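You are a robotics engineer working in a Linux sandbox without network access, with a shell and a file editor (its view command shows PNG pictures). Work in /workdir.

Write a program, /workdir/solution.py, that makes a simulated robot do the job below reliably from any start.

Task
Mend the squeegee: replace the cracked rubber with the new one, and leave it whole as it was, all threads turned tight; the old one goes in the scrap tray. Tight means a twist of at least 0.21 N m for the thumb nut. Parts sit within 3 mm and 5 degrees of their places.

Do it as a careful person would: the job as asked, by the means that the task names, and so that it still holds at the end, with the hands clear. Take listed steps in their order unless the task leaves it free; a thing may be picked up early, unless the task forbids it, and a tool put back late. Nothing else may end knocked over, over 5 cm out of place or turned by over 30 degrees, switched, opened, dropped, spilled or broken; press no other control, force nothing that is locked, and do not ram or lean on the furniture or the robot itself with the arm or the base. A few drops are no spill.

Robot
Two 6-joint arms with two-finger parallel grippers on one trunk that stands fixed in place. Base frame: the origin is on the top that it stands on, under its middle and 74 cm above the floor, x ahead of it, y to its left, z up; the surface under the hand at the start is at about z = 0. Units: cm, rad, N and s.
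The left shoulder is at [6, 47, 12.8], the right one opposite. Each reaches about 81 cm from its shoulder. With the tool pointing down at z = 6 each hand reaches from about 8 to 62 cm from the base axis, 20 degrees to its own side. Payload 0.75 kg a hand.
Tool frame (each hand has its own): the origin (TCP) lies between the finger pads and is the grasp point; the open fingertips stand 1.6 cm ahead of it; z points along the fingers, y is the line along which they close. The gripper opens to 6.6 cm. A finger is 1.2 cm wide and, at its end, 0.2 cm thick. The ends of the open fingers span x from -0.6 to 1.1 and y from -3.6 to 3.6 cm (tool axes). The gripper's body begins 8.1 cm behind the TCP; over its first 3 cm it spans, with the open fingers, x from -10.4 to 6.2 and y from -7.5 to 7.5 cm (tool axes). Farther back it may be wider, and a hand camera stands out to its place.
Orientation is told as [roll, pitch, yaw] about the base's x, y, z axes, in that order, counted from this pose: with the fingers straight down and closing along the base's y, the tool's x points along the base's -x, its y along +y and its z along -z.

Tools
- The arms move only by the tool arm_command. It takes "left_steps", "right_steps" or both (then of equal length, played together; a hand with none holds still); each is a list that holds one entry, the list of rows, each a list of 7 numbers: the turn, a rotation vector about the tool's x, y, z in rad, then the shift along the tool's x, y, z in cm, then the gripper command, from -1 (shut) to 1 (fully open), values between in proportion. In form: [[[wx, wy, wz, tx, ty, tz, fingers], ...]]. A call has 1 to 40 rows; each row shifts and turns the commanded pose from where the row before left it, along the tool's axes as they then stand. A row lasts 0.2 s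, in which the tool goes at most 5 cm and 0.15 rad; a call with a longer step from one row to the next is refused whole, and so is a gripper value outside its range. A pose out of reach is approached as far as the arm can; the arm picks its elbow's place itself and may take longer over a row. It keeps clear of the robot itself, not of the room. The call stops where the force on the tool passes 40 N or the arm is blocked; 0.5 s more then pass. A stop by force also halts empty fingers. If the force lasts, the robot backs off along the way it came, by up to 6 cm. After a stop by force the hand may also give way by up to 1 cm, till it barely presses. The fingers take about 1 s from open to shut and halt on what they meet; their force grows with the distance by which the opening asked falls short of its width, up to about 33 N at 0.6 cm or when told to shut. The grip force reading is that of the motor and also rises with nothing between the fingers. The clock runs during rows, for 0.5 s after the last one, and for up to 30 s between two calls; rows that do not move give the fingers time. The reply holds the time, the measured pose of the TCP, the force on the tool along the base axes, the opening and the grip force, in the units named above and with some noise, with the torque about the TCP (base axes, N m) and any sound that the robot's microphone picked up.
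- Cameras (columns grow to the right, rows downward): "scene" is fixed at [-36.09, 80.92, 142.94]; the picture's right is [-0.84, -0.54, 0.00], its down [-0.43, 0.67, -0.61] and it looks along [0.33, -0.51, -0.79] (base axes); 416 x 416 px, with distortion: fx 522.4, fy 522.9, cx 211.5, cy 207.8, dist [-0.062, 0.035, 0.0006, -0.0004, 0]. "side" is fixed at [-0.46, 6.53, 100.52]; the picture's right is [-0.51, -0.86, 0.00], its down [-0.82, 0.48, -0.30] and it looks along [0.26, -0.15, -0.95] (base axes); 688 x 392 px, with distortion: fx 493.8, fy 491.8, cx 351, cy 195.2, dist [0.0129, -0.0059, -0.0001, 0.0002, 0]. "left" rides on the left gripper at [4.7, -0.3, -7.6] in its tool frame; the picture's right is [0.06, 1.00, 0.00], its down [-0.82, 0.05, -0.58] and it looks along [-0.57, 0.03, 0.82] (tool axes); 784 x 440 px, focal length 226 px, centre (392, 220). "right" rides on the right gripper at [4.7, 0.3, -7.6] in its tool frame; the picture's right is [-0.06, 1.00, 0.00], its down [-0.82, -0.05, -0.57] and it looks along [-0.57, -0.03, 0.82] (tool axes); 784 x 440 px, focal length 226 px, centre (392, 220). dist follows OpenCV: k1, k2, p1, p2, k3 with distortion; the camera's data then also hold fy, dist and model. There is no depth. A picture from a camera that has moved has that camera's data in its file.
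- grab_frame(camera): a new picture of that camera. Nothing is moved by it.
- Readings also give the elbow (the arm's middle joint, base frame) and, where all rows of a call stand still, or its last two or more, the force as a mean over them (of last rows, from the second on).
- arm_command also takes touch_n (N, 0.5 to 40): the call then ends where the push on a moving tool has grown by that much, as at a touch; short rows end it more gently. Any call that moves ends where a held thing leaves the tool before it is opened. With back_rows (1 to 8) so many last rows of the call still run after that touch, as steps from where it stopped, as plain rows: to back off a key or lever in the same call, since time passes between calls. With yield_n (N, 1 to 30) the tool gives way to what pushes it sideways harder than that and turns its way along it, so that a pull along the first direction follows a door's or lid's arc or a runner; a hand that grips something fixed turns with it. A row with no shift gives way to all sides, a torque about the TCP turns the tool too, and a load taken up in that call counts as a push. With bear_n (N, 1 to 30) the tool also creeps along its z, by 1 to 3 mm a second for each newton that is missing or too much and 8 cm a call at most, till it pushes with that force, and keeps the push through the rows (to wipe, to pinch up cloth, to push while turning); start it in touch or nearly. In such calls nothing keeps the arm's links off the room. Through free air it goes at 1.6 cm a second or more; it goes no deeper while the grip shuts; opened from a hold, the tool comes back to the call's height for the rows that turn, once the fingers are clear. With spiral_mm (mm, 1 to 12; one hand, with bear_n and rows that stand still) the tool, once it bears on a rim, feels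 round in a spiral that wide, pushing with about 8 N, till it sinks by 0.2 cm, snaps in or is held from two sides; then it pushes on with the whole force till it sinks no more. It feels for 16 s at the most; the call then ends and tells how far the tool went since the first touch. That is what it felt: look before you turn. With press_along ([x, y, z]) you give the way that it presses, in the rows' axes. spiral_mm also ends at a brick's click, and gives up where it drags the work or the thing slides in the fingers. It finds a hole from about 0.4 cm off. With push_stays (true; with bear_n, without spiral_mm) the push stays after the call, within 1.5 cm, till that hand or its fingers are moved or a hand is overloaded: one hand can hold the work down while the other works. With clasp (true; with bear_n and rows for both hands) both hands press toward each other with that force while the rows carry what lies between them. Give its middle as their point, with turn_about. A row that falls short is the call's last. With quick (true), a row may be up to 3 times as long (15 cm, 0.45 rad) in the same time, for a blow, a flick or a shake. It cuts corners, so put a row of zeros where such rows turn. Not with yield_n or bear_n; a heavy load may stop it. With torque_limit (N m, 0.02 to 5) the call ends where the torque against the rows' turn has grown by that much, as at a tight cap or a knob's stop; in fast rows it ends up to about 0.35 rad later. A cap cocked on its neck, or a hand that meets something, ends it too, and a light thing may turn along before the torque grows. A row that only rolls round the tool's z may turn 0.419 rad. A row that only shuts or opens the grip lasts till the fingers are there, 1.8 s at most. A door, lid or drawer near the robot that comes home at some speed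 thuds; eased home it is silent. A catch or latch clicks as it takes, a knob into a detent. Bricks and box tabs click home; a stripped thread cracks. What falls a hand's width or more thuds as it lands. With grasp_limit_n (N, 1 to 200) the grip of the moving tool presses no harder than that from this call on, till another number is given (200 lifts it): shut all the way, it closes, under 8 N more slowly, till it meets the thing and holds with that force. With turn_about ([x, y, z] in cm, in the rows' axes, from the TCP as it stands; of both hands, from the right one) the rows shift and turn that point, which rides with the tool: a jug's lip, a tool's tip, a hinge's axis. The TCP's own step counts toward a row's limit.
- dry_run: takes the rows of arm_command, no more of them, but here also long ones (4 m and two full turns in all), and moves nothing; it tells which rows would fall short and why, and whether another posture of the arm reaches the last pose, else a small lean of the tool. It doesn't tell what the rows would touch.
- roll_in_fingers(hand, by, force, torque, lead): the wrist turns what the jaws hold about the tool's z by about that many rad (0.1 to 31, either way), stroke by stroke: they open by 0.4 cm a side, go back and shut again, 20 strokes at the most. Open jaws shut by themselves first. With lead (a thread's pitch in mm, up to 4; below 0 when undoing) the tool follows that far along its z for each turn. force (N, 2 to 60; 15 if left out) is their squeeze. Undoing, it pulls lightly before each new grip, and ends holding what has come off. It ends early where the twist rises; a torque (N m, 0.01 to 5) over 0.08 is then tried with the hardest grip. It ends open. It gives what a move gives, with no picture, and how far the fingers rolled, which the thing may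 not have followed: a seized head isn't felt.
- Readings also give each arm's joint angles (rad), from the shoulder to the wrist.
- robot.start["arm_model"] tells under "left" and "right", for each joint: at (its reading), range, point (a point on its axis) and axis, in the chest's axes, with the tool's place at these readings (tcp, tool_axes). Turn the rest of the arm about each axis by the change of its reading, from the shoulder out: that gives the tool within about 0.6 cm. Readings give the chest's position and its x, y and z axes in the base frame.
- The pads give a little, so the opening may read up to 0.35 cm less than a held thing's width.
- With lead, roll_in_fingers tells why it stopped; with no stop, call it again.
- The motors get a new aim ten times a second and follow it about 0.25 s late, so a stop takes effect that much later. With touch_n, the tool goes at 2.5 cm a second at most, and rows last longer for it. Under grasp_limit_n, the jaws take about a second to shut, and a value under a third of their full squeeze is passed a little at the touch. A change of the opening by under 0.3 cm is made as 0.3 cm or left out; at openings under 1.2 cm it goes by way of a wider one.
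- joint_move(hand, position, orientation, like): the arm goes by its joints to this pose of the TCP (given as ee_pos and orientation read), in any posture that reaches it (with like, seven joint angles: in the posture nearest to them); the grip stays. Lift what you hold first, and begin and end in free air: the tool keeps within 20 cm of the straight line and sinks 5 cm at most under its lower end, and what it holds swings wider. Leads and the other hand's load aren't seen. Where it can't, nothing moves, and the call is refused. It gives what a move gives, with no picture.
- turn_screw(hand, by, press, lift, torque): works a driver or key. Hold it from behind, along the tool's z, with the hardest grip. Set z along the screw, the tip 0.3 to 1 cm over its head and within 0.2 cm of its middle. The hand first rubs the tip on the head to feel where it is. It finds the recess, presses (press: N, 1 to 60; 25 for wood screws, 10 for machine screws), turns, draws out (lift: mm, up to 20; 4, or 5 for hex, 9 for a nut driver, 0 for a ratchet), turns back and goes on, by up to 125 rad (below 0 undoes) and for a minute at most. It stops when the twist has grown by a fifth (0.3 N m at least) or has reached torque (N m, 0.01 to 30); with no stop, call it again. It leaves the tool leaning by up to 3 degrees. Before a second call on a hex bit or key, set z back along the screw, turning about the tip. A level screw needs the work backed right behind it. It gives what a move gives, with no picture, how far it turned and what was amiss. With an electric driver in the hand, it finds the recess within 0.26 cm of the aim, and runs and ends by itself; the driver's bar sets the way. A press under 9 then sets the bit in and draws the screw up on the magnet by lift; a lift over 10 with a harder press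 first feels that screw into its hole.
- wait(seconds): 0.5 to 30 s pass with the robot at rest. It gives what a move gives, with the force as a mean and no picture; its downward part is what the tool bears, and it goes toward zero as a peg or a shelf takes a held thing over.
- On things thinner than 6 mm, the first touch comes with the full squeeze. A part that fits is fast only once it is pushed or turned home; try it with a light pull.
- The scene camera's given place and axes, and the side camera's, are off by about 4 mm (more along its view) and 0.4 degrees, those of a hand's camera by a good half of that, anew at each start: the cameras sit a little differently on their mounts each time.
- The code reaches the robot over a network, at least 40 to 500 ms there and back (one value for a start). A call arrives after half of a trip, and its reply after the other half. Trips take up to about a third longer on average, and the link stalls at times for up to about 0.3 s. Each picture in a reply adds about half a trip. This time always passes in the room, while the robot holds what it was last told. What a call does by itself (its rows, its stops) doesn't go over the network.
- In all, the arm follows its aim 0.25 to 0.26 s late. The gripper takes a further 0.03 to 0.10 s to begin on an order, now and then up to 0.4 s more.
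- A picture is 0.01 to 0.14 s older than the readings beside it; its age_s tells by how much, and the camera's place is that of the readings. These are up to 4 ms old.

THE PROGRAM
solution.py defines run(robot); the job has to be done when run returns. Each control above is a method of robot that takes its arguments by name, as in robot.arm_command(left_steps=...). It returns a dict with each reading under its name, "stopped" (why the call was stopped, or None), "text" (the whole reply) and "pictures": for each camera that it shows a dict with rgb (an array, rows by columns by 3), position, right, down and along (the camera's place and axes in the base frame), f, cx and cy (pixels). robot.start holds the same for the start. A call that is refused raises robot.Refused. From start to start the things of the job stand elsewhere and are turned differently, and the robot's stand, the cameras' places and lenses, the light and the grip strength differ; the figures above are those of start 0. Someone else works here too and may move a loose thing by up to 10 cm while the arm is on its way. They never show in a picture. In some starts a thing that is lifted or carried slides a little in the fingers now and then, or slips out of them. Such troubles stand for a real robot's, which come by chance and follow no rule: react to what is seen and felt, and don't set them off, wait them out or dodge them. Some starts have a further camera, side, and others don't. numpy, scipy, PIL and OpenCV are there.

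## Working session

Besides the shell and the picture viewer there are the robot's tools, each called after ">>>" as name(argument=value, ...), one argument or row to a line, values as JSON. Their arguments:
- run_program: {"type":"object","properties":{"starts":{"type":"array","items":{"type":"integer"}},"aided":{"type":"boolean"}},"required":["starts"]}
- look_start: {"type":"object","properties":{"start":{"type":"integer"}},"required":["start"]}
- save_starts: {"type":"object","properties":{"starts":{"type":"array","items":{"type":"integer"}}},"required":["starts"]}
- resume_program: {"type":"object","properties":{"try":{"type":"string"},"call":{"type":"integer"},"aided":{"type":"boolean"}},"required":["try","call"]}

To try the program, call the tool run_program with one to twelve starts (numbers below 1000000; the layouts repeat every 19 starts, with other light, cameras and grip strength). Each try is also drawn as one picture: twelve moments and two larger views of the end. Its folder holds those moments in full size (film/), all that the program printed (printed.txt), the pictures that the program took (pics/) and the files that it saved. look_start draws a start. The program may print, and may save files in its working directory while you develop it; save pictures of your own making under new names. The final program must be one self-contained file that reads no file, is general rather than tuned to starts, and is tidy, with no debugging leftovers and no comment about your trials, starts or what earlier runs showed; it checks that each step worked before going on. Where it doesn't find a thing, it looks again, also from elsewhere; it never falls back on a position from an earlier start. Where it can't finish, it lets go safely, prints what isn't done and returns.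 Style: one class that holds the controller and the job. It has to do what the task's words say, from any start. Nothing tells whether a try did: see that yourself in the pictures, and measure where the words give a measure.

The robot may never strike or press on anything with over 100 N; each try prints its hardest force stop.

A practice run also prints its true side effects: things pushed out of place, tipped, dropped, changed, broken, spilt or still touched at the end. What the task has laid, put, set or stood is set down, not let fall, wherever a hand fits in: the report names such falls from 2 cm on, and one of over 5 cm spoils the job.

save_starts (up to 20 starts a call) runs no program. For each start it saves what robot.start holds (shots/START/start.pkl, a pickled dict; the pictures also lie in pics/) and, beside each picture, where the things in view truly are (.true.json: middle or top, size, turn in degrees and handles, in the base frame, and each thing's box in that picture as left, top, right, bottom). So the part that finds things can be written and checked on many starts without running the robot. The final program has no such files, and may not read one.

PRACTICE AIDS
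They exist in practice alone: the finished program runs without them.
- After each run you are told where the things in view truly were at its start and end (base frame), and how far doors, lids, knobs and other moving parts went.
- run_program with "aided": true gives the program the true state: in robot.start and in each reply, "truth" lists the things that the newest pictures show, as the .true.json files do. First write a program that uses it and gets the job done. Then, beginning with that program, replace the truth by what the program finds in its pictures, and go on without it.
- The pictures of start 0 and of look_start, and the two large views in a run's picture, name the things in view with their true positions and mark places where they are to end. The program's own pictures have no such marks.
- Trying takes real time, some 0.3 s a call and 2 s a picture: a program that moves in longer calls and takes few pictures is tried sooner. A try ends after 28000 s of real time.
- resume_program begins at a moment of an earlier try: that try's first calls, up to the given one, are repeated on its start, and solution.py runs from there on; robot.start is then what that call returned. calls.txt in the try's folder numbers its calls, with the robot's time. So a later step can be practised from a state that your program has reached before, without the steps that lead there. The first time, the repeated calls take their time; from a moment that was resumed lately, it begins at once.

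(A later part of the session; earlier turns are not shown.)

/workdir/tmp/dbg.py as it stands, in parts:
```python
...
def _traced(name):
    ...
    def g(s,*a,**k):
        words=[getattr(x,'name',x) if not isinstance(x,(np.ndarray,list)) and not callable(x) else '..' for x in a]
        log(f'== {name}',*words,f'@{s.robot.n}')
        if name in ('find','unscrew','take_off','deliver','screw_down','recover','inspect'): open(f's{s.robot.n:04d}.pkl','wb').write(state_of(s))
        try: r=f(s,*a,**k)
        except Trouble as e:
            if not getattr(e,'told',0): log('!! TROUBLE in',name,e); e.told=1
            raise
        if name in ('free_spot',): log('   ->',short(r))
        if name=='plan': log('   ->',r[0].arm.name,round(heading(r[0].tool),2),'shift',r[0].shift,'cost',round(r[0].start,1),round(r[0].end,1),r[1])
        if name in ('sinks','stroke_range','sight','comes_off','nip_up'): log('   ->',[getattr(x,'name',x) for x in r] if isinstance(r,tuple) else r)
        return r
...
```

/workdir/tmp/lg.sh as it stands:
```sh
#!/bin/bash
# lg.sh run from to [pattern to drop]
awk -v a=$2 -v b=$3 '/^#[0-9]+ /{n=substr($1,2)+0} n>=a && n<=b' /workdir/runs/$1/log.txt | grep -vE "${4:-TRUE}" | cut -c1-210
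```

```bash
cd /workdir; for s in 107 105 102 109 116 111 118 100; do echo "=== $s"; grep -E "^!!|^== (unscrew|take_off|deliver|screw_down|inspect|lose|find)" runs/026_start$s/log.txt | sed 's/^== //; s/!! TROUBLE in/!!/' | cut -c1-75 | tr '\n' '|'; echo; done; ls runs/026_start118 | grep -v pkl
```

```text
=== 107
find tray @4|find new @8|find handle @13|unscrew nut0 @17|unscrew nut1 @114|take_off strip @201|deliver old @223|deliver old @246|deliver new @270|deliver strip @305|!! sinks the squeegee doesn't show where it should be|deliver strip @348|deliver nut0 @383|screw_down nut0 @416|deliver nut1 @497|screw_down nut1 @526|screw_down nut0 @601|screw_down nut1 @618|inspect handle @640|inspect tray @647|
=== 105
find tray @4|find new @8|find handle @13|unscrew nut0 @17|unscrew nut1 @101|take_off strip @198|deliver old @221|deliver old @243|deliver new @269|!! peek the squeegee isn't where it was|find handle @298|deliver new @300|deliver strip @341|!! approach the clamp strip doesn't show where it should be|deliver strip @348|!! approach the clamp strip has been moved|deliver strip @351|!! sinks the squeegee doesn't show where it should be|deliver strip @386|deliver nut0 @419|screw_down nut0 @452|deliver nut1 @552|screw_down nut1 @589|screw_down nut0 @670|screw_down nut1 @688|inspect handle @707|!! inspect the new rubber doesn't show where it should be|inspect handle @711|inspect tray @718|
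=== 102
find tray @4|find new @8|find handle @13|unscrew nut0 @17|unscrew nut1 @110|take_off strip @192|deliver old @214|deliver new @239|deliver strip @289|deliver nut0 @325|screw_down nut0 @355|deliver nut1 @435|!! deliver the right arm was stopped (stopped in row 9 (right hand): the he|lose nut1 @445|find nut1 @447|take_off nut1 @449|deliver nut1 @471|screw_down nut1 @510|screw_down nut0 @540|screw_down nut1 @558|inspect handle @574|inspect tray @581|
=== 109
find tray @4|find new @8|find handle @13|unscrew nut0 @18|unscrew nut1 @103|take_off strip @196|deliver old @220|deliver new @243|!! peek the squeegee isn't where it was|find handle @271|deliver new @274|!! approach the new rubber doesn't show where it should be|deliver new @282|!! approach the new rubber has been moved|deliver new @285|!! peek the squeegee isn't where it was|find handle @310|deliver new @313|deliver strip @354|deliver nut0 @390|screw_down nut0 @428|deliver nut1 @504|screw_down nut1 @534|screw_down nut0 @602|screw_down nut1 @629|inspect handle @654|inspect tray @661|
=== 116
find tray @4|find new @8|find handle @13|unscrew nut0 @17|unscrew nut1 @100|take_off strip @193|deliver old @217|deliver old @239|deliver new @264|!! sinks the squeegee doesn't show where it should be|deliver new @310|deliver strip @347|!! sinks the squeegee doesn't show where it should be|deliver strip @387|deliver nut0 @417|screw_down nut0 @449|deliver nut1 @526|screw_down nut1 @585|screw_down nut0 @663|screw_down nut1 @691|inspect handle @716|inspect tray @723|
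=== 111
find tray @4|find new @8|find handle @13|unscrew nut0 @18|unscrew nut1 @98|take_off strip @185|deliver old @209|deliver new @235|!! slip_on a place is out of the right arm's reach|deliver new @264|deliver new @286|!! sinks the squeegee doesn't show where it should be|deliver new @343|deliver strip @382|deliver nut0 @423|screw_down nut0 @457|deliver nut1 @533|screw_down nut1 @579|screw_down nut0 @689|screw_down nut1 @707|inspect handle @736|inspect tray @744|
=== 118
find tray @4|find new @8|find handle @13|unscrew nut0 @18|unscrew nut1 @101|take_off strip @184|deliver old @208|deliver new @231|!! peek the right arm was stopped (stopped in row 15 (right hand): the held|lose new @245|find new @246|take_off new @248|!! set_down the right arm was stopped (stopped in row 8 (right hand): the h|lose new @265|find new @267|take_off new @269|deliver new @293|deliver strip @330|deliver nut0 @368|!! deliver the left arm was stopped (stopped in row 12 (left hand): the hel|lose nut0 @378|find nut0 @380|take_off nut0 @382|deliver nut0 @405|!! peek the left arm was stopped (stopped in row 8 (left hand): the held th|lose nut0 @419|find nut0 @420|take_off nut0 @422|deliver nut0 @444|screw_down nut0 @473|!! screw_down the first thumb nut doesn't show where it should be|screw_down nut0 @489|deliver nut1 @595|screw_down nut1 @630|screw_down nut0 @735|screw_down nut1 @759|inspect handle @776|inspect tray @785|
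=== 100
find tray @4|find new @8|find handle @18|unscrew nut0 @22|unscrew nut1 @113|take_off strip @202|deliver old @225|deliver new @250|deliver strip @290|deliver nut0 @324|screw_down nut0 @366|deliver nut1 @443|!! approach the second thumb nut doesn't show where it should be|deliver nut1 @450|!! approach the second thumb nut has been moved|deliver nut1 @453|screw_down nut1 @504|screw_down nut0 @584|screw_down nut1 @607|inspect handle @628|inspect tray @635|
calls.txt
film
film.png
log.txt
pics
printed.txt
solution.py
```

```bash
cd /workdir; tmp/lg.sh 026_start107 322 345 'TRUE (scrap|cracked|thumb|lid|squeegee h|new)' | cut -c1-190
```

```text
#322 t=506.8 r 6  pos [33.35, -18.29, 7.19] q6 -0.108 F [1.4, 2.6, -0.5] Tz -0.02 gap 2.41 33.0   
     to [ 33.8  -17.57   7.04] miss [-0.5  0.1  0.2] mm [ 2. -0. -2.]
#323 grab right
      TRUE clamp strip [33.3, -17.6, 5.5] -125.0 0 [5.1, 6.0]
   fit handle  {'handle': '32/32+4/4', 'new': '26/26+3/3', 'strip': '62/83+41/48'} tool [-0.02  0.05 -0.05 -0.   -0.    0.  ]
       handle None [33.8, -17.59, 0.0, -0.16, 0.04, -125.4]
       new handle [0.03, -1.35, 0.89, 0.01, -0.04, 0.06]
       strip right [-0.06, 0.0, 1.91, -179.94, 0.13, -0.48] on handle [-0.13, -0.09, 5.19, -0.02, -0.5, -0.01]
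#324 t=508.6 r 5  pos [33.39, -18.51, 6.65] q6 -0.11 F [-0.8, -2.3, -1.7] Tz -0.03 gap 2.41 33.4   
     to [ 33.77 -17.65   6.53] miss [ 0.1 -0.7 -0.5] mm [ 5.  0. -1.]
#325 t=510.2 r 5  pos [33.24, -18.57, 6.5] q6 -0.115 F [-1.7, -0.7, -2.9] Tz -0.01 gap 2.41 33.1   
     to [ 33.77 -17.65   6.53] miss [1.5 0.1 1.1] mm [ 0.  3. -4.]
#326 t=511.8 r 5  pos [33.27, -18.43, 6.63] q6 -0.11 F [-1.5, -1.7, -1.8] Tz -0.08 gap 2.41 32.9   
     to [ 33.77 -17.65   6.53] miss [ 0.2  0.7 -0.2] mm [-3.  2.  3.]
#327 t=513.4 r 5  pos [33.4, -18.54, 6.63] q6 -0.11 F [-2.0, -2.5, -3.0] Tz -0.02 gap 2.41 33.0   
     to [ 33.77 -17.65   6.53] miss [ 0.2 -1.  -0.3] mm [ 6.  1. -2.]
#328 grab right
      TRUE clamp strip [33.4, -17.9, 5.0] -125.0 0 [4.6, 5.4]
   fit handle  {'handle': '31/31+5/5', 'new': '25/25+4/4', 'strip': '64/83+42/48'} tool [-0.    0.01 -0.02 -0.    0.    0.  ]
       handle None [33.8, -17.59, 0.0, -0.16, 0.04, -125.41]
       new handle [0.03, -1.37, 0.9, 0.01, -0.05, -0.01]
       strip right [-0.02, -0.0, 1.89, -179.74, -0.02, -0.44] on handle [0.07, 0.1, 4.67, 0.56, 0.05, 0.12]
#329 t=515.2 r 5  pos [33.45, -18.35, 6.58] q6 -0.117 F [2.8, 0.6, -1.8] Tz -0.02 gap 2.41 32.9   
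     to [ 33.8  -17.62   6.51] miss [-1.  -0.3  0.1] mm [ 2.  2. -4.]
#330 t=516.9 r 5  pos [33.43, -18.31, 6.52] q6 -0.11 F [2.8, 2.9, -2.8] Tz -0.05 gap 2.41 33.2   
     to [ 33.8  -17.62   6.51] miss [-1.2  0.1  0.7] mm [ 1. -2.  4.]
#331 t=518.6 r 5  pos [33.35, -18.37, 6.59] q6 -0.119 F [0.8, 1.3, -3.1] Tz -0.04 gap 2.41 33.0   
     to [ 33.8  -17.62   6.51] miss [-0.3  0.4  0. ] mm [-2. -1. -3.]
#332 grab right
      TRUE clamp strip [33.3, -17.7, 4.9] -125.0 0 [4.5, 5.3]
   fit handle  {'handle': '31/31+4/4', 'new': '25/25+4/4', 'strip': '62/83+42/48'} tool [-0.    0.   -0.02 -0.   -0.    0.  ]
       handle None [33.8, -17.59, 0.0, -0.16, 0.04, -125.41]
       new handle [0.02, -1.38, 0.9, 0.0, -0.03, -0.02]
       strip right [-0.02, -0.0, 1.89, -179.7, 0.05, -0.38] on handle [-0.04, -0.05, 4.62, -0.08, 0.02, 0.09]
== sinks right strip .. @332
#333 t=521.0 r 8  pos [33.45, -18.44, 6.14] q6 -0.117 F [-1.2, -1.3, -1.3] Tz 0.0 gap 2.41 33.3   
     to [ 33.8  -17.63   5.66] miss [-0.4 -0.6 -4.2] mm [ 6. -9. -3.]
#334 grab right
      TRUE clamp strip [33.4, -17.8, 4.5] -125.0 3 [3.7, 5.3]
   fit handle  {'handle': '30/30+4/4', 'new': '24/24+4/4', 'strip': '57/82+42/48'} tool [ 0.    0.   -0.01 -0.    0.    0.  ]
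       handle None [33.82, -17.59, 0.0, -0.16, 0.04, -125.37]
       new handle [0.03, -1.38, 0.9, 0.01, -0.04, -0.05]
       strip right [0.01, -0.0, 1.89, -179.72, 2.89, -0.33] on handle [-0.02, 0.06, 4.19, 0.31, -2.34, 0.08]
#335 t=539.6 r 3 {'bear_n': 4, 'spiral_mm': 4} pos [34.42, -18.61, 3.63] q6 -0.154 F [7.1, 13.7, 8.9] Tz 0.07 gap 2.41 32.8   ['the right tool went since the first touch: [0.88, -0.38, -0.31
#336 grab right
      TRUE clamp strip [34.3, -17.9, 2.2] -125.0 0 [1.8, 2.6]
   fit handle  {'handle': '1/25+15/40', 'new': '0/20+5/5', 'strip': '68/76+24/44'} tool [ 0.04  0.01  0.08 -0.    0.   -0.  ]
!! TROUBLE in sinks the squeegee doesn't show where it should be
== recover @336
#337 t=542.0 r 8  pos [34.35, -19.58, 7.74] q6 -0.155 F [2.2, 1.9, -2.1] Tz -0.03 gap 2.41 33.1   
     to [ 34.81 -17.8    8.7 ] miss [ 8.6 -6.  10. ] mm [ 5. 36.  4.]
== free_spot right strip () @337
#338 grab scene
#339 grab side
   -> [39.0, -33.0, 0.0, 0.0, 0.0, -125.07]
== set_down right strip .. @339
#340 t=544.4 r 5  pos [34.57, -19.94, 8.74] q6 -0.157 F [-1.5, -1.5, -4.3] Tz -0.03 gap 2.41 32.8   
     to [ 34.82 -18.83   8.7 ] miss [ 1.7 -4.1  0.3] mm [-1.  1. 10.]
#341 t=546.6 r 8  pos [38.69, -33.5, 8.76] q6 -0.574 F [4.3, 1.8, -1.5] Tz -0.05 gap 2.41 32.9   
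     to [ 38.95 -33.08   8.7 ] miss [ 0.3 -2.6 -0. ] mm [-12.  -9.  13.]
#342 grab right
      TRUE clamp strip [38.7, -33.3, 7.4] -126.0 2 [6.6, 8.2]
   fit right  {'strip': '58/82+35/48'} tool [ 0.  0.  0. -0. -0.  0.]
       strip right [0.02, 0.0, 1.72, -179.97, 0.88, 0.02]
#343 t=549.1 r 8  pos [38.59, -33.64, 3.06] q6 -0.55 F [-2.7, -2.9, -3.1] Tz -0.05 gap 2.41 33.4   
     to [ 39.   -33.01   2.92] miss [ 2.  -1.7 -1. ] mm [-5. -5. 11.]
#344 t=551.0 r 7  pos [38.65, -33.33, 1.76] q6 -0.557 F [1.7, 2.0, 0.0] Tz 0.04 gap 2.41 33.1   
     to [ 39.   -33.01   1.62] miss [-1.  -0.1 -0.9] mm [-6. -6. -2.]
#345 t=552.0 r 2  pos [38.63, -33.34, 1.77] q6 -0.557 F [-3.1, -2.2, -2.9] Tz 0.04 gap 2.41 33.3   
```

```bash
cd /workdir; cat tmp/refit.py tmp/zoom.py tmp/raw.py tmp/ins.py tmp/lib.py
```

```text
exec(open('/workdir/tmp/lib.py').read())
ims=[]
for p in sys.argv[2:]:
    run=sys.argv[1]
    if '/' in p: run,p=p.split('/')
    n,root=p.split(':') if ':' in p else (p,'handle')
    s,arm,v=restore(run,n)
    fit=s.match(arm,v,s.root(root)); print(p); report(fit); ims.append(draw(v,fit)[:760,200:1400])
mont(ims,2 if len(ims)>1 else 1,'/workdir/tmp/m1.png',0.7 if len(ims)>1 else 1,labels=sys.argv[2:])
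exec(open('/workdir/tmp/lib.py').read())
ims=[]
for p in sys.argv[2:]:
    run=sys.argv[1]
    if '/' in p: run,p=p.split('/')
    n,root=p.split(':') if ':' in p else (p,'handle')
    s,arm,v=restore(run,n)
    fit=s.match(arm,v,s.root(root)); print(p); report(fit); im=draw(v,fit,6); ims.append(im[170*6:300*6,330*6:460*6])
mont(ims,2 if len(ims)>1 else 1,'/workdir/tmp/m1.png',0.8 if len(ims)>1 else 1,labels=sys.argv[2:])
exec(open('/workdir/tmp/lib.py').read())
ims=[]
for p in sys.argv[2:]:
    run=sys.argv[1]
    if '/' in p: run,p=p.split('/')
    name,pic,state=pickle.load(open(f'/workdir/runs/{run}/v{int(p):04d}.pkl','rb'))
    ims.append(cv2.imdecode(pic['rgb'],1)[...,::-1].copy())
mont(ims,2 if len(ims)>1 else 1,'/workdir/tmp/m1.png',1,labels=sys.argv[2:])
import re,sys,numpy as np
# insertion summary: at each view inside slip_on, estimated pose on handle vs truth
NAMES={'new':'new rubber','strip':'clamp strip','nut0':'thumb nut','nut1':'thumb nut'}
for run in sys.argv[2:]:
    L=open(f'/workdir/runs/{run}/log.txt').read().split('\n'); cur=None; print('---',run)
    for l in L:
        m=re.match(r'== (\w+) (\S+) ?(\S+)?',l)
        if m and m.group(1)=='slip_on': cur=m.group(3) if re.search(sys.argv[1],m.group(3)) else None; cur and print(l); continue
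        if m and m.group(1) in ('deliver','screw_down','recover','take_off'): cur=None
        if not cur: continue
        if l.startswith('#') and 'grab' in l: n=l.split()[0]; tr=[]
        elif l.startswith('#'): last=l
        if 'TRUE '+NAMES[cur] in l: tr.append(l.split(NAMES[cur])[1])
        if l.startswith('   fit'): ft=re.search(r"'"+cur+r"': '(\S+?)'",l); hd=re.search(r"'handle': '(\S+?)'",l)
        if 'on handle' in l:
            a,b=[np.array(eval(x)) for x in re.findall(r'\[.*?\]',l)]
            t=max(tr,key=lambda x:float(x.split(']')[0].split(',')[-1])) if tr else ''
            print('  ',n,'hand',a[:3],(a[3:]+90)%180-90,'| on',b[:3],((b[3:]+90)%180-90).round(1),ft.group(1),hd.group(1),'|',t[t.index(']')+1:] if t else '','Fz',re.search(r'F \[.*, (\S+)\]',last).group(1))
        if l.startswith('!!'): print(l)
import glob,pickle,sys,json,time
for _f in sorted(glob.glob('/workdir/src/*.py')): pass
exec(compile(''.join(open(_f).read() for _f in sorted(glob.glob('/workdir/src/*.py'))+['/workdir/tmp/dbg.py']),'all','exec'))
sys.path.insert(0,'/workdir/tmp')
from mont import mont
def log(*a): print(*a)
def reading(r,h): return frame(r[h+'_ee_pos'],Rotation.from_euler('xyz',r[h+'_orientation']).as_matrix()@POINTING_DOWN)
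def restore(run,n):
    name,pic,state=pickle.load(open(f'/workdir/runs/{run}/v{int(n):04d}.pkl','rb'))
    pic['rgb']=cv2.imdecode(pic['rgb'],1)
    s=restore_state(Mender,state); arm=s.arms[name]
    v=make_view(pic,s.where(name)@arm.mount); mask_fingers(v,arm.mount,arm.gap)
    return s,arm,v
def report(fit):
    if fit is None: print('none'); return
    for n in fit.parts:
        if (fit.edges.owner==n).any(): print('   ',n,fit.bodies[n].parent,tally(fit,n),short(fit.bodies[n].pose))
def truths(st):
    T={}
    for f in glob.glob(f'/workdir/shots/{st}/pics/*.true.json'):
        for t in json.load(open(f))['things']: T[t['name']]=t
    return T
```

```bash
cd /workdir; for s in 107 105 102 109 101 116 111 118 100 106 108 110; do echo "=== $s"; awk '/^== sinks/{p=$4; s=0} /spiral_mm/{s=1; sub(/.*pos/,"pos"); print "   SPIRAL",p,substr($0,1,260)} /^!! TROUBLE in sinks/{print "     ->trouble"} /^   -> (True|False)/{if(p){if(s)print "     ->",$2; else printf "%s ok; ",p}; p=""}' runs/026_start$s/log.txt; echo; done
```

```text
=== 107
new ok;    SPIRAL strip pos [34.42, -18.61, 3.63] q6 -0.154 F [7.1, 13.7, 8.9] Tz 0.07 gap 2.41 32.8   ['the right tool went since the first touch: [0.88, -0.38, -0.31]']
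     ->trouble
     -> True
strip ok; nut0 ok; nut1 ok; 
=== 105
new ok;      ->trouble
strip ok; strip ok; nut0 ok; nut1 ok; 
=== 102
   SPIRAL new pose is now the measured one']
     -> False
new ok; strip ok; nut0 ok;    SPIRAL nut1 pose is now the measured one']
     -> True

=== 109
   SPIRAL new pos [13.29, 1.67, 2.39] q6 -0.449 F [-4.9, 12.4, 11.0] Tz -0.07 gap 5.23 32.8   ['the right tool went since the first touch: [-0.13, 0.19, -0.1]']
     -> True
strip ok;    SPIRAL nut0 pose is now the measured one']
     -> True
nut1 ok; 
=== 101
new ok; strip ok; nut0 ok; nut1 ok; 
=== 116
   SPIRAL new pos [37.06, -3.42, 2.77] q6 1.171 F [12.2, 16.1, 7.5] Tz -0.02 gap 5.2 32.6   ['the right tool went since the first touch: [0.47, -0.93, -0.13]']
     ->trouble
     -> True
   SPIRAL new pose is now the measured one']
     -> True
   SPIRAL strip pos [37.87, -3.12, 3.48] q6 1.168 F [12.9, 18.4, 6.8] Tz -0.06 gap 2.42 32.7   ['the right tool went since the first touch: [0.46, -0.96, -0.21]']
     ->trouble
     -> True
strip ok; nut0 ok; nut1 ok; 
=== 111
   SPIRAL new pos [29.23, 0.8, 5.95] q6 2.934 F [7.7, -8.6, 6.7] Tz 0.04 gap 5.18 33.0   ['the left tool went since the first touch: [-0.78, -0.63, -0.11]', 'head pan, tilt: [0.058, 0.85]']
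     ->trouble
     -> True
new ok; strip ok; nut0 ok; nut1 ok; 
=== 118
   SPIRAL new pos [31.67, 2.64, 2.5] q6 1.991 F [2.0, 15.9, 12.9] Tz -0.14 gap 5.2 32.7   ['the right tool went since the first touch: [-0.13, 0.64, -0.48]']
     -> True
   SPIRAL strip pose is now the measured one']
     -> True
nut0 ok;    SPIRAL nut1 pos [30.86, -3.3, 5.38] q6 0.017 F [10.0, 15.7, 7.9] Tz 0.05 gap 2.69 33.1   ['the right tool went since the first touch: [0.54, -0.87, -0.07]']
     -> True

=== 100
   SPIRAL new pose is now the measured one']
     -> True
strip ok; nut0 ok;    SPIRAL nut1 pos [11.03, -26.13, 5.52] q6 0.016 F [0.4, -2.9, 8.3] Tz 0.01 gap 2.51 33.0   ['the right tool went since the first touch: [-0.1, -0.21, -0.03]']
     -> False
nut1 ok; 
=== 106
new ok; strip ok; nut0 ok; nut1 ok; 
=== 108
new ok;    SPIRAL strip pose is now the measured one']
     -> True
   SPIRAL nut0 pose is now the measured one']
     -> True
   SPIRAL nut1 pose is now the measured one']
     -> True

=== 110
new ok;    SPIRAL strip pose is now the measured one']
     -> True
nut0 ok; nut1 ok; 
```

```bash
cd /workdir; grep -h "spiral_mm" runs/026_*/log.txt | sed 's/.*gap//' | cut -c1-230 | sed 's/\[.*//' | sort | uniq -c | sort -rn | head; python tmp/ins.py 'new|strip|nut' 026_start108 026_start118 | cut -c1-170
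```

```text
      1  5.23 32.8   
      1  5.22 32.3 STOP stopped in row 3 (right hand): it sank and bears again, or is held from two sides; the commanded pose is now the measured one 
      1  5.21 31.9 STOP stopped in row 3 (right hand): it sank and bears again, or is held from two sides; the commanded pose is now the measured one 
      1  5.2 33.2 STOP stopped in row 3 (right hand): it sank and bears again, or is held from two sides; the commanded pose is now the measured one 
      1  5.2 32.7   
      1  5.2 32.6   
      1  5.18 33.0   
      1  2.69 33.1   
      1  2.61 33.4 STOP stopped in row 3 (right hand): it sank and bears again, or is held from two sides; the commanded pose is now the measured one 
      1  2.51 33.0   
--- 026_start108
== slip_on right new @259
   #263 hand [-0.12 -0.02  2.18] [0.15 0.31 0.07] | on [ 3.87 -5.48  6.48] [ 0.3 -0.5 -0.5] 90/90+51/57 27/46+51/86 |  -101.0 1 [6.4, 7.4] Fz -3.0
   #266 hand [-0.12 -0.03  2.18] [0.6  0.39 0.1 ] | on [-0.12 -1.22  5.19] [ 0.6 -0.  -0.2] 90/90+57/57 32/32+6/9 |  -101.0 0 [5.2, 6.1] Fz 0.2
   #268 hand [-0.12 -0.02  2.18] [0.07 0.17 0.1 ] | on [ 0.05 -1.39  4.62] [-0.5  0.3 -0.2] 90/90+57/57 31/31+6/9 |  -101.0 1 [4.5, 5.5] Fz 0.3
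   #273 hand [-0.12 -0.03  2.18] [0.5  0.19 0.11] | on [ 0.04 -1.38  4.57] [ 0.5 -0.1 -0.1] 90/90+57/57 31/31+8/10 |  -100.0 0 [4.5, 5.5] Fz -2.5
   #275 hand [-0.13 -0.03  2.18] [ 0.32 -0.29  0.12] | on [-0.01 -1.42  3.83] [-0.3  0.6 -0.3] 90/90+57/57 30/30+8/10 |  -100.0 1 [3.7, 4.8] Fz -1.8
   #277 hand [-0.13 -0.03  2.18] [ 0.4  -0.23  0.14] | on [-0.11 -1.28  3.55] [ 0.2  0.3 -0. ] 90/90+57/57 29/29+8/10 |  -100.0 0 [3.5, 4.5] Fz -1.6
== slip_on right strip @295
   #299 hand [0.17 0.01 1.95] [-0.01 -0.03 -0.37] | on [ 4.35 -3.76  6.14] [ 1.3 -0.7  0.3] 74/83+38/48 0/0+17/43 |  -100.0 1 [6.0, 7.2] Fz -0.3
   #303 hand [0.16 0.   1.9 ] [ 0.18  0.36 -0.31] | on [0.14 0.09 5.13] [ 0.5 -0.8 -0.1] 78/83+44/48 33/33+4/4 |  -100.0 1 [4.9, 6.0] Fz 0.3
   #308 hand [ 0.16 -0.    1.89] [ 0.18  0.41 -0.31] | on [ 0.   -0.04  4.68] [-0.1 -0.1  0.4] 78/83+43/48 32/33+3/4 |  -100.0 0 [4.6, 5.4] Fz -1.9
   #310 hand [ 0.17 -0.    1.87] [ 0.41  0.86 -0.34] | on [-0.07  0.05  4.33] [ 0.5  0.  -0. ] 74/83+43/48 32/32+4/4 |  -100.0 1 [4.2, 5.0] Fz 12.3
   #312 hand [ 0.13 -0.01  1.86] [-0.07  1.6  -0.19] | on [-0.16  0.04  1.83] [ 0.3 -0.3 -0.1] 77/83+31/35 26/27+25/37 |  -101.0 0 [1.8, 2.6] Fz -2.45
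== slip_on right nut0 @328
   #332 hand [ 0.07 -0.02  2.01] [-0.4  -0.98  0.  ] | on [-3.07 -0.09  6.9 ] [-0.4  0.5  0.6] 0/0+43/50 29/29+3/3 |  -3.0 1 [6.9, 8.5] Fz -2.4
   #335 hand [ 0.05 -0.02  2.03] [-0.16 -0.41  0.  ] | on [-5.    0.01  5.14] [ 0.2 -0.4 -0.1] 0/0+43/50 33/33+0/0 |  -3.0 1 [5.2, 6.8] Fz -1.0
   #339 hand [ 0.04 -0.01  2.04] [-0.53 -0.97  0.01] | on [-5.02 -0.01  4.57] [-0.5  0.5 -0.1] 0/0+40/50 33/33+0/0 |  -3.0 1 [4.6, 6.2] Fz -1.5
   #341 hand [-0.03 -0.01  2.23] [-0.63 -5.37  0.04] | on [-5.43 -0.15  3.93] [-0.   3.7  0.1] 0/0+44/50 32/32+0/0 |  -1.0 7 [4.1, 5.9] Fz 5.7
   #343 hand [ 0.   -0.02  2.18] [-0.44 -5.6   0.03] | on [-5.24 -0.06  4.07] [ 0.1 -0.8  0.2] 0/0+46/50 31/32+0/0 |  -1.0 2 [4.2, 5.8] Fz 2.5
   #345 hand [-0.   -0.02  2.2 ] [-0.39 -4.28  0.02] | on [-5.23 -0.01  3.07] [ 0.  -2.6 -0.1] 0/0+50/50 29/30+1/1 |  3.0 0 [3.3, 4.8] Fz -0.93
== slip_on right nut1 @439
   #443 hand [ 0.21 -0.01  2.1 ] [-0.12 -0.83  0.  ] | on [4.13 1.88 6.97] [ -0.    0.1 -58.9] 0/0+45/48 37/41+9/65 |  -2.0 0 [6.9, 8.4] Fz -3.2
   #446 hand [ 0.2  -0.01  2.11] [-0.08 -0.9   0.  ] | on [5.03 0.06 5.12] [  0.2   0.1 -60.1] 0/0+47/48 6/7+36/37 |  -3.0 0 [5.1, 6.6] Fz -1.5
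   #451 hand [ 0.2  -0.01  2.11] [-0.12 -0.9   0.  ] | on [4.9  0.11 4.62] [  0.2   0.2 -59.8] 0/0+48/48 7/8+37/37 |  -3.0 0 [4.6, 6.1] Fz -0.6
   #456 hand [ 0.19 -0.01  2.13] [-0.17 -0.68  0.  ] | on [ 5.06 -0.07  4.62] [  0.1  -0.3 -59.7] 0/0+48/48 5/6+36/37 |  -3.0 1 [4.6, 6.1] Fz -3.9
   #461 hand [ 0.2  -0.01  2.11] [-0.17 -0.96  0.  ] | on [ 5.02 -0.    4.57] [  0.1   0.3 -59.9] 0/0+48/48 5/6+34/37 |  -3.0 0 [4.5, 6.0] Fz -2.4
   #463 hand [ 0.2  -0.01  2.11] [-0.13 -0.76  0.  ] | on [4.93 0.03 4.28] [ -0.2   0.  -60.1] 0/0+46/48 5/6+35/37 |  -3.0 0 [4.2, 5.7] Fz 11.4
   #465 hand [ 0.15 -0.01  2.13] [-0.02 -0.01  0.  ] | on [ 5.02 -0.01  3.37] [ -0.5  -0.6 -59.7] 0/0+47/47 4/6+35/37 |  -3.0 0 [3.3, 4.8] Fz -0.88
--- 026_start118
== slip_on right new @243
!! TROUBLE in peek the right arm was stopped (stopped in row 15 (right hand): the held thing left the tool; the commanded pose is now the measured one)
== slip_on right new @304
   #308 hand [0.05 0.01 1.82] [-0.23 -0.1   0.2 ] | on [-3.79 -5.47  6.6 ] [-0.2 -0.5  0.1] 88/88+50/57 31/32+46/83 |  -53.0 1 [6.5, 7.6] Fz -3.3
   #311 hand [0.06 0.01 1.82] [-0.06 -0.04  0.18] | on [-0.05 -1.3   5.04] [ 0.2 -0.3  0.1] 87/87+55/57 30/30+7/7 |  -53.0 0 [4.9, 5.9] Fz 1.1
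   #316 hand [0.06 0.01 1.82] [-0.11 -0.05  0.19] | on [ 0.1  -1.49  4.48] [-0.3 -0.2 -0.1] 87/87+56/57 29/29+8/8 |  -54.0 0 [4.4, 5.4] Fz -4.3
   #321 hand [0.06 0.01 1.82] [-0.18 -0.06  0.18] | on [-0.05 -1.43  4.6 ] [-0.2  0.1  0. ] 87/87+56/57 28/28+8/8 |  -54.0 0 [4.5, 5.5] Fz 0.4
   #323 hand [0.08 0.01 1.82] [-0.24 -2.69  0.15] | on [ 0.01 -1.38  3.87] [-0.   2.7 -0.1] 87/87+52/57 28/28+9/9 |  -54.0 3 [3.4, 5.2] Fz -3.0
   #325 hand [0.06 0.01 1.71] [-0.36  0.41  0.38] | on [-0.11 -1.35  0.94] [0.6 0.2 0.3] 86/86+30/42 21/22+38/57 |  -54.0 1 [0.9, 1.8] Fz -0.48]'
== slip_on left strip @343
   #347 hand [ 0.03 -0.01  1.88] [-0.45  0.14 -0.08] | on [-4.1  -4.04  6.66] [-0.1  0.8 -0.3] 51/85+31/48 0/0+29/60 |  -54.0 1 [6.5, 7.6] Fz -1.0
   #350 hand [ 0.01 -0.    1.86] [-0.46 -0.13 -0.13] | on [0.1  0.11 5.09] [ 0.1  0.3 -0.2] 55/85+38/48 33/33+3/3 |  -54.0 0 [5.0, 5.8] Fz -2.9
   #355 hand [ 0.01 -0.    1.86] [-0.31 -0.06 -0.12] | on [-0.07  0.02  4.37] [0.2 0.1 0. ] 60/85+40/48 32/32+5/5 |  -54.0 0 [4.3, 5.1] Fz -3.1
   #359 hand [ 0.02 -0.    1.85] [-0.18  0.05 -0.13] | on [-0.05 -0.    4.54] [ 0.  -0.  -0.1] 58/85+39/48 33/33+4/4 |  -54.0 0 [4.4, 5.3] Fz -3.5
   #361 hand [ 0.02 -0.    1.85] [-0.25 -0.51 -0.13] | on [ 0.13 -0.14  4.34] [-0.4  0.1  0.2] 57/85+38/48 32/32+4/5 |  -54.0 0 [4.3, 5.1] Fz 3.9
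   #363 hand [ 0.02 -0.    1.84] [-0.21 -1.5  -0.13] | on [ 0.17 -0.12  1.86] [-0.2  0.2  0.2] 75/85+20/36 26/27+16/38 |  -54.0 0 [1.8, 2.6] Fz -2.48
== slip_on left nut0 @417
!! TROUBLE in peek the left arm was stopped (stopped in row 8 (left hand): the held thing left the tool; the commanded pose is now the measured one)
== slip_on left nut0 @455
   #459 hand [0.04 0.   2.27] [ 0.3 -0.4  0. ] | on [-7.22 -0.18  6.2 ] [-0.2  1.4  0.2] 0/0+28/47 0/14+48/80 |  -166.0 179 [6.7, 8.2] Fz -3.6
   #462 hand [0.07 0.02 2.23] [ 0.28 -0.78  0.  ] | on [-4.97 -0.02  5.13] [ 0.1  0.2 -0. ] 0/0+27/47 21/21+30/45 |  -167.0 179 [5.6, 7.1] Fz 2.1
   #464 hand [0.05 0.01 2.27] [ 0.33 -0.52  0.  ] | on [-5.04  0.    4.55] [ 0.2 -0.3 -0. ] 0/0+28/47 20/20+30/45 |  -167.0 179 [5.0, 6.6] Fz -1.5
   #466 hand [0.05 0.01 2.27] [ 0.31 -0.61  0.  ] | on [-5.05  0.    3.62] [-0.2  0.2 -0.1] 0/0+28/47 19/19+31/45 |  -167.0 179 [4.1, 5.7] Fz -0.7
   #468 hand [0.06 0.01 2.25] [ 0.33 -0.76  0.  ] | on [-5.01 -0.02  3.39] [ 0.2  0.2 -0.1] 0/0+29/47 19/19+27/45 |  -167.0 179 [3.9, 5.5] Fz -1.1
== slip_on right nut1 @610
   #614 hand [0.   0.02 2.32] [0.16 0.2  0.  ] | on [6.98 0.01 6.5 ] [ -0.4  -0.4 -25.9] 0/0+37/50 0/0+24/66 |  58.0 0 [6.6, 8.1] Fz 0.4
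   #617 hand [ 0.01 -0.    2.28] [0.12 0.29 0.  ] | on [5.1  0.12 5.05] [ -0.1  -0.1 -29.8] 0/0+40/51 31/31+28/29 |  54.0 1 [5.1, 6.7] Fz 0.4
   #621 hand [ 0.04 -0.    2.27] [-0.1  -0.45  0.  ] | on [5.03 0.02 4.62] [ -0.4   0.7 -29.8] 0/0+43/51 31/31+28/29 |  54.0 1 [4.7, 6.2] Fz -2.1
   #623 hand [0.02 0.   2.29] [-0.17 -0.08  0.  ] | on [4.99 0.09 4.1 ] [ -0.1  -0.4 -29.9] 0/0+47/51 30/30+28/29 |  54.0 0 [4.2, 5.7] Fz 3.8
   #625 hand [-0.02  0.01  2.34] [-0.02 -0.91  0.  ] | on [5.01 0.11 3.09] [  0.4  -1.4 -30.6] 0/0+41/51 30/30+28/28 |  52.0 0 [3.3, 4.8] Fz -0.07]'
```

```bash
cd /workdir; tmp/lg.sh 026_start109 252 313 'TRUE (scrap|cracked|thumb|lid|clamp)|^     to|^#[0-9]+ t=' | cut -c1-170
```

```text
#252 grab right
      TRUE squeegee handle [16.3, 5.7, 2.2] -70.0 0 [0.0, 4.3]
      TRUE new rubber [29.3, -34.0, 0.5] 52.0 0 [0.0, 0.9]
   fit new  {'new': '97/100+55/58'} tool [-0.03  0.02 -0.01  0.   -0.   -0.  ]
       new None [28.98, -32.77, 0.0, -0.03, 0.01, 51.97]
#255 grab right
      TRUE squeegee handle [16.3, 5.7, 2.2] -70.0 0 [0.0, 4.3]
      TRUE new rubber [29.4, -34.0, 5.8] 52.0 0 [5.3, 6.2]
   fit right  {'new': '86/86+53/57'} tool [ 0.  0.  0. -0.  0. -0.]
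       new right [0.08, -0.0, 1.93, -179.9, -0.2, -179.75]
== slip_on right new @255
== peek right new handle .. @255
#258 grab right
      TRUE squeegee handle [16.3, 5.7, 2.2] -70.0 0 [0.0, 4.3]
      TRUE new rubber [16.7, 8.0, 6.6] -70.0 1 [5.9, 7.2]
   fit right  {'new': '85/85+57/57'} tool [ 0.  0.  0. -0. -0.  0.]
       new right [0.07, 0.0, 1.92, -179.75, -0.27, -179.78]
== sight right handle @258
#259 grab right
      TRUE squeegee handle [16.3, 5.7, 2.2] -70.0 0 [0.0, 4.3]
      TRUE new rubber [16.7, 8.0, 6.6] -70.0 1 [5.9, 7.2]
   fit handle  {'handle': '22/34+0/50', 'new': '85/85+57/57'} tool [-0.18  1.24  0.07 -0.   -0.    0.01]
   -> False
!! TROUBLE in peek the squeegee isn't where it was
== recover @259
== free_spot right new () @260
#261 grab scene
#262 grab side
   -> [12.0, -22.0, 0.0, 0.0, 0.0, -24.73]
== set_down right new .. @262
#264 grab right
      TRUE squeegee handle [16.3, 5.7, 2.2] -70.0 0 [0.0, 4.3]
      TRUE new rubber [12.9, -22.5, 7.2] -25.0 1 [6.6, 7.8]
   fit right  {'new': '85/86+55/57'} tool [0. 0. 0. 0. 0. 0.]
       new right [0.07, 0.0, 1.93, -179.81, -0.27, -179.76]
#271 grab right
      TRUE squeegee handle [16.3, 5.7, 2.2] -70.0 0 [0.0, 4.3]
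      TRUE new rubber [12.9, -22.5, 0.5] -25.0 0 [0.0, 0.9]
   fit new  {'new': '103/103+58/58'} tool [-0.1   0.09 -0.06 -0.   -0.    0.  ]
       new None [12.25, -21.98, -0.0, -0.0, 0.01, -24.54]
== find handle @271
== sight left handle @273
#274 grab left
      TRUE squeegee handle [16.3, 5.7, 2.2] -70.0 0 [0.0, 4.3]
      TRUE new rubber [12.9, -22.5, 0.5] -25.0 0 [0.0, 0.9]
   fit handle  {'handle': '60/61+89/108'} tool [ 0.   -0.04 -0.03  0.    0.   -0.  ]
   fit handle guess {'handle': '59/60+89/109'} tool [ 0.05  0.01 -0.04  0.   -0.    0.  ]
   fit handle guess {'handle': '24/99+22/96'} tool [ 0.16  0.06  0.09 -0.    0.    0.01]
       handle None [13.4, 4.45, 0.0, -0.24, 0.07, -70.46]
   -> True
== deliver new @274
== plan new .. @274
   -> right 2.71 shift 0 cost 0.4 2.7 True
== approach right new 2.713204588239854 0 @274
== sight right new @277
#278 grab right
      TRUE squeegee handle [16.3, 5.7, 2.2] -70.0 0 [0.0, 4.3]
      TRUE new rubber [12.9, -22.5, 0.5] -25.0 0 [0.0, 0.9]
   fit new  {'new': '120/120+76/76'} tool [ 0.13 -0.01 -0.03 -0.    0.   -0.01]
   fit new guess {'new': '120/120+76/76'} tool [-0.03  0.06 -0.02  0.   -0.   -0.  ]
   fit new guess {'new': '120/120+36/76'} tool [-0.03  0.06 -0.01 -0.   -0.   -0.  ]
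       new None [12.24, -21.91, -0.0, -0.0, -0.0, -24.16]
   -> True
#281 grab right
      TRUE squeegee handle [16.3, 5.7, 2.2] -70.0 0 [0.0, 4.3]
      TRUE new rubber [18.7, -27.2, 0.5] -23.0 0 [0.0, 0.9]
   fit new  {'new': '0/105+3/58'} tool [ 0.03  0.   -0.01  0.    0.   -0.01]
!! TROUBLE in approach the new rubber doesn't show where it should be
== recover @281
== deliver new @282
== plan new .. @282
   -> right 5.86 shift 0 cost 0.3 2.7 True
== approach right new 5.86147792736177 0 @282
== sight right new @284
#285 grab right
      TRUE squeegee handle [16.3, 5.7, 2.2] -70.0 0 [0.0, 4.3]
      TRUE new rubber [18.7, -27.2, 0.5] -23.0 0 [0.0, 0.9]
   fit new  {'new': '0/120+6/76'} tool [ 0.04  0.03  0.   -0.    0.   -0.01]
   fit new guess {'new': '118/120+82/82'} tool [ 0.03  0.03  0.01 -0.   -0.    0.  ]
   fit new guess {'new': '118/120+42/82'} tool [ 0.03  0.03  0.03 -0.   -0.    0.  ]
       new None [18.13, -26.57, 0.0, -0.01, 0.01, -22.62]
   -> True
!! TROUBLE in approach the new rubber has been moved
== recover @285
== deliver new @285
== plan new .. @285
   -> right 5.89 shift 0 cost 0.1 2.7 True
== approach right new 5.888403040977604 0 @285
== sight right new @287
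#288 grab right
      TRUE squeegee handle [16.3, 5.7, 2.2] -70.0 0 [0.0, 4.3]
      TRUE new rubber [18.7, -27.2, 0.5] -23.0 0 [0.0, 0.9]
   fit new  {'new': '118/120+76/76'} tool [ 0.02 -0.1   0.06  0.   -0.   -0.01]
   fit new guess {'new': '118/120+76/76'} tool [-0.05 -0.01  0.06 -0.   -0.    0.  ]
   fit new guess {'new': '118/120+36/76'} tool [-0.05 -0.01  0.08  0.   -0.    0.  ]
       new None [18.21, -26.5, 0.0, -0.01, 0.01, -21.84]
   -> True
#291 grab right
      TRUE squeegee handle [16.3, 5.7, 2.2] -70.0 0 [0.0, 4.3]
      TRUE new rubber [18.7, -27.2, 0.5] -23.0 0 [0.0, 0.9]
   fit new  {'new': '103/105+58/58'} tool [ 0.03 -0.02 -0.01 -0.    0.   -0.  ]
       new None [18.22, -26.52, 0.0, -0.01, 0.01, -21.83]
#293 grab right
      TRUE squeegee handle [16.3, 5.7, 2.2] -70.0 0 [0.0, 4.3]
      TRUE new rubber [18.7, -27.2, 0.5] -23.0 0 [0.0, 0.9]
   fit new  {'new': '99/101+58/58'} tool [ 0.04 -0.02 -0.04 -0.    0.    0.  ]
       new None [18.21, -26.52, 0.0, -0.01, -0.0, -21.83]
#296 grab right
      TRUE squeegee handle [16.3, 5.7, 2.2] -70.0 0 [0.0, 4.3]
      TRUE new rubber [18.6, -27.2, 5.7] -24.0 0 [5.2, 6.2]
   fit right  {'new': '85/85+55/57'} tool [ 0.  0.  0. -0.  0. -0.]
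       new right [0.04, -0.0, 1.87, -179.99, 0.26, -179.86]
== slip_on right new @296
== peek right new handle .. @296
#299 grab right
      TRUE squeegee handle [16.3, 5.7, 2.2] -70.0 0 [0.0, 4.3]
      TRUE new rubber [16.3, 8.3, 6.9] -72.0 1 [6.3, 7.5]
   fit right  {'new': '86/86+56/57'} tool [ 0.  0.  0.  0. -0.  0.]
       new right [0.03, 0.0, 1.87, 179.92, 0.24, -179.87]
== sight right handle @299
#300 grab right
      TRUE squeegee handle [16.3, 5.7, 2.2] -70.0 0 [0.0, 4.3]
      TRUE new rubber [16.3, 8.3, 6.9] -72.0 1 [6.3, 7.5]
   fit handle  {'handle': '32/38+5/35', 'new': '86/86+56/57'} tool [-0.54  1.25 -0.12 -0.    0.    0.03]
   -> False
!! TROUBLE in peek the squeegee isn't where it was
== recover @300
== free_spot right new () @300
#301 grab scene
#302 grab side
   -> [12.0, -22.0, 0.0, 0.0, 0.0, -25.47]
== set_down right new .. @302
#304 grab right
      TRUE squeegee handle [16.3, 5.7, 2.2] -70.0 0 [0.0, 4.3]
      TRUE new rubber [12.7, -22.3, 7.4] -27.0 0 [6.9, 7.9]
   fit right  {'new': '86/86+55/57'} tool [ 0.  0.  0.  0.  0. -0.]
       new right [0.03, -0.0, 1.87, 179.93, 0.21, -179.84]
#310 grab right
      TRUE squeegee handle [16.3, 5.7, 2.2] -70.0 0 [0.0, 4.3]
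      TRUE new rubber [12.7, -22.5, 0.5] -27.0 0 [0.0, 0.9]
   fit new  {'new': '107/107+58/58'} tool [-0.01  0.01 -0.03 -0.   -0.   -0.  ]
       new None [12.1, -21.94, -0.0, -0.0, 0.0, -25.81]
== find handle @310
== sight left handle @312
#313 grab left
      TRUE squeegee handle [16.3, 5.7, 2.2] -70.0 0 [0.0, 4.3]
      TRUE new rubber [12.7, -22.5, 0.5] -27.0 0 [0.0, 0.9]
   fit handle  {'handle': '60/60+96/113'} tool [ 0.   -0.    0.01  0.   -0.    0.  ]
   fit handle guess {'handle': '60/60+96/113'} tool [ 0.04  0.02 -0.    0.   -0.    0.  ]
   fit handle guess {'handle': '42/100+17/96'} tool [ 0.16 -0.07  0.04  0.    0.    0.  ]
       handle None [13.41, 4.45, 0.0, -0.24, 0.08, -70.47]
   -> True
== deliver new @313
== plan new .. @313
   -> right 2.69 shift 3 cost 3.4 5.4 True
== approach right new 2.691203725087893 3 @313
```

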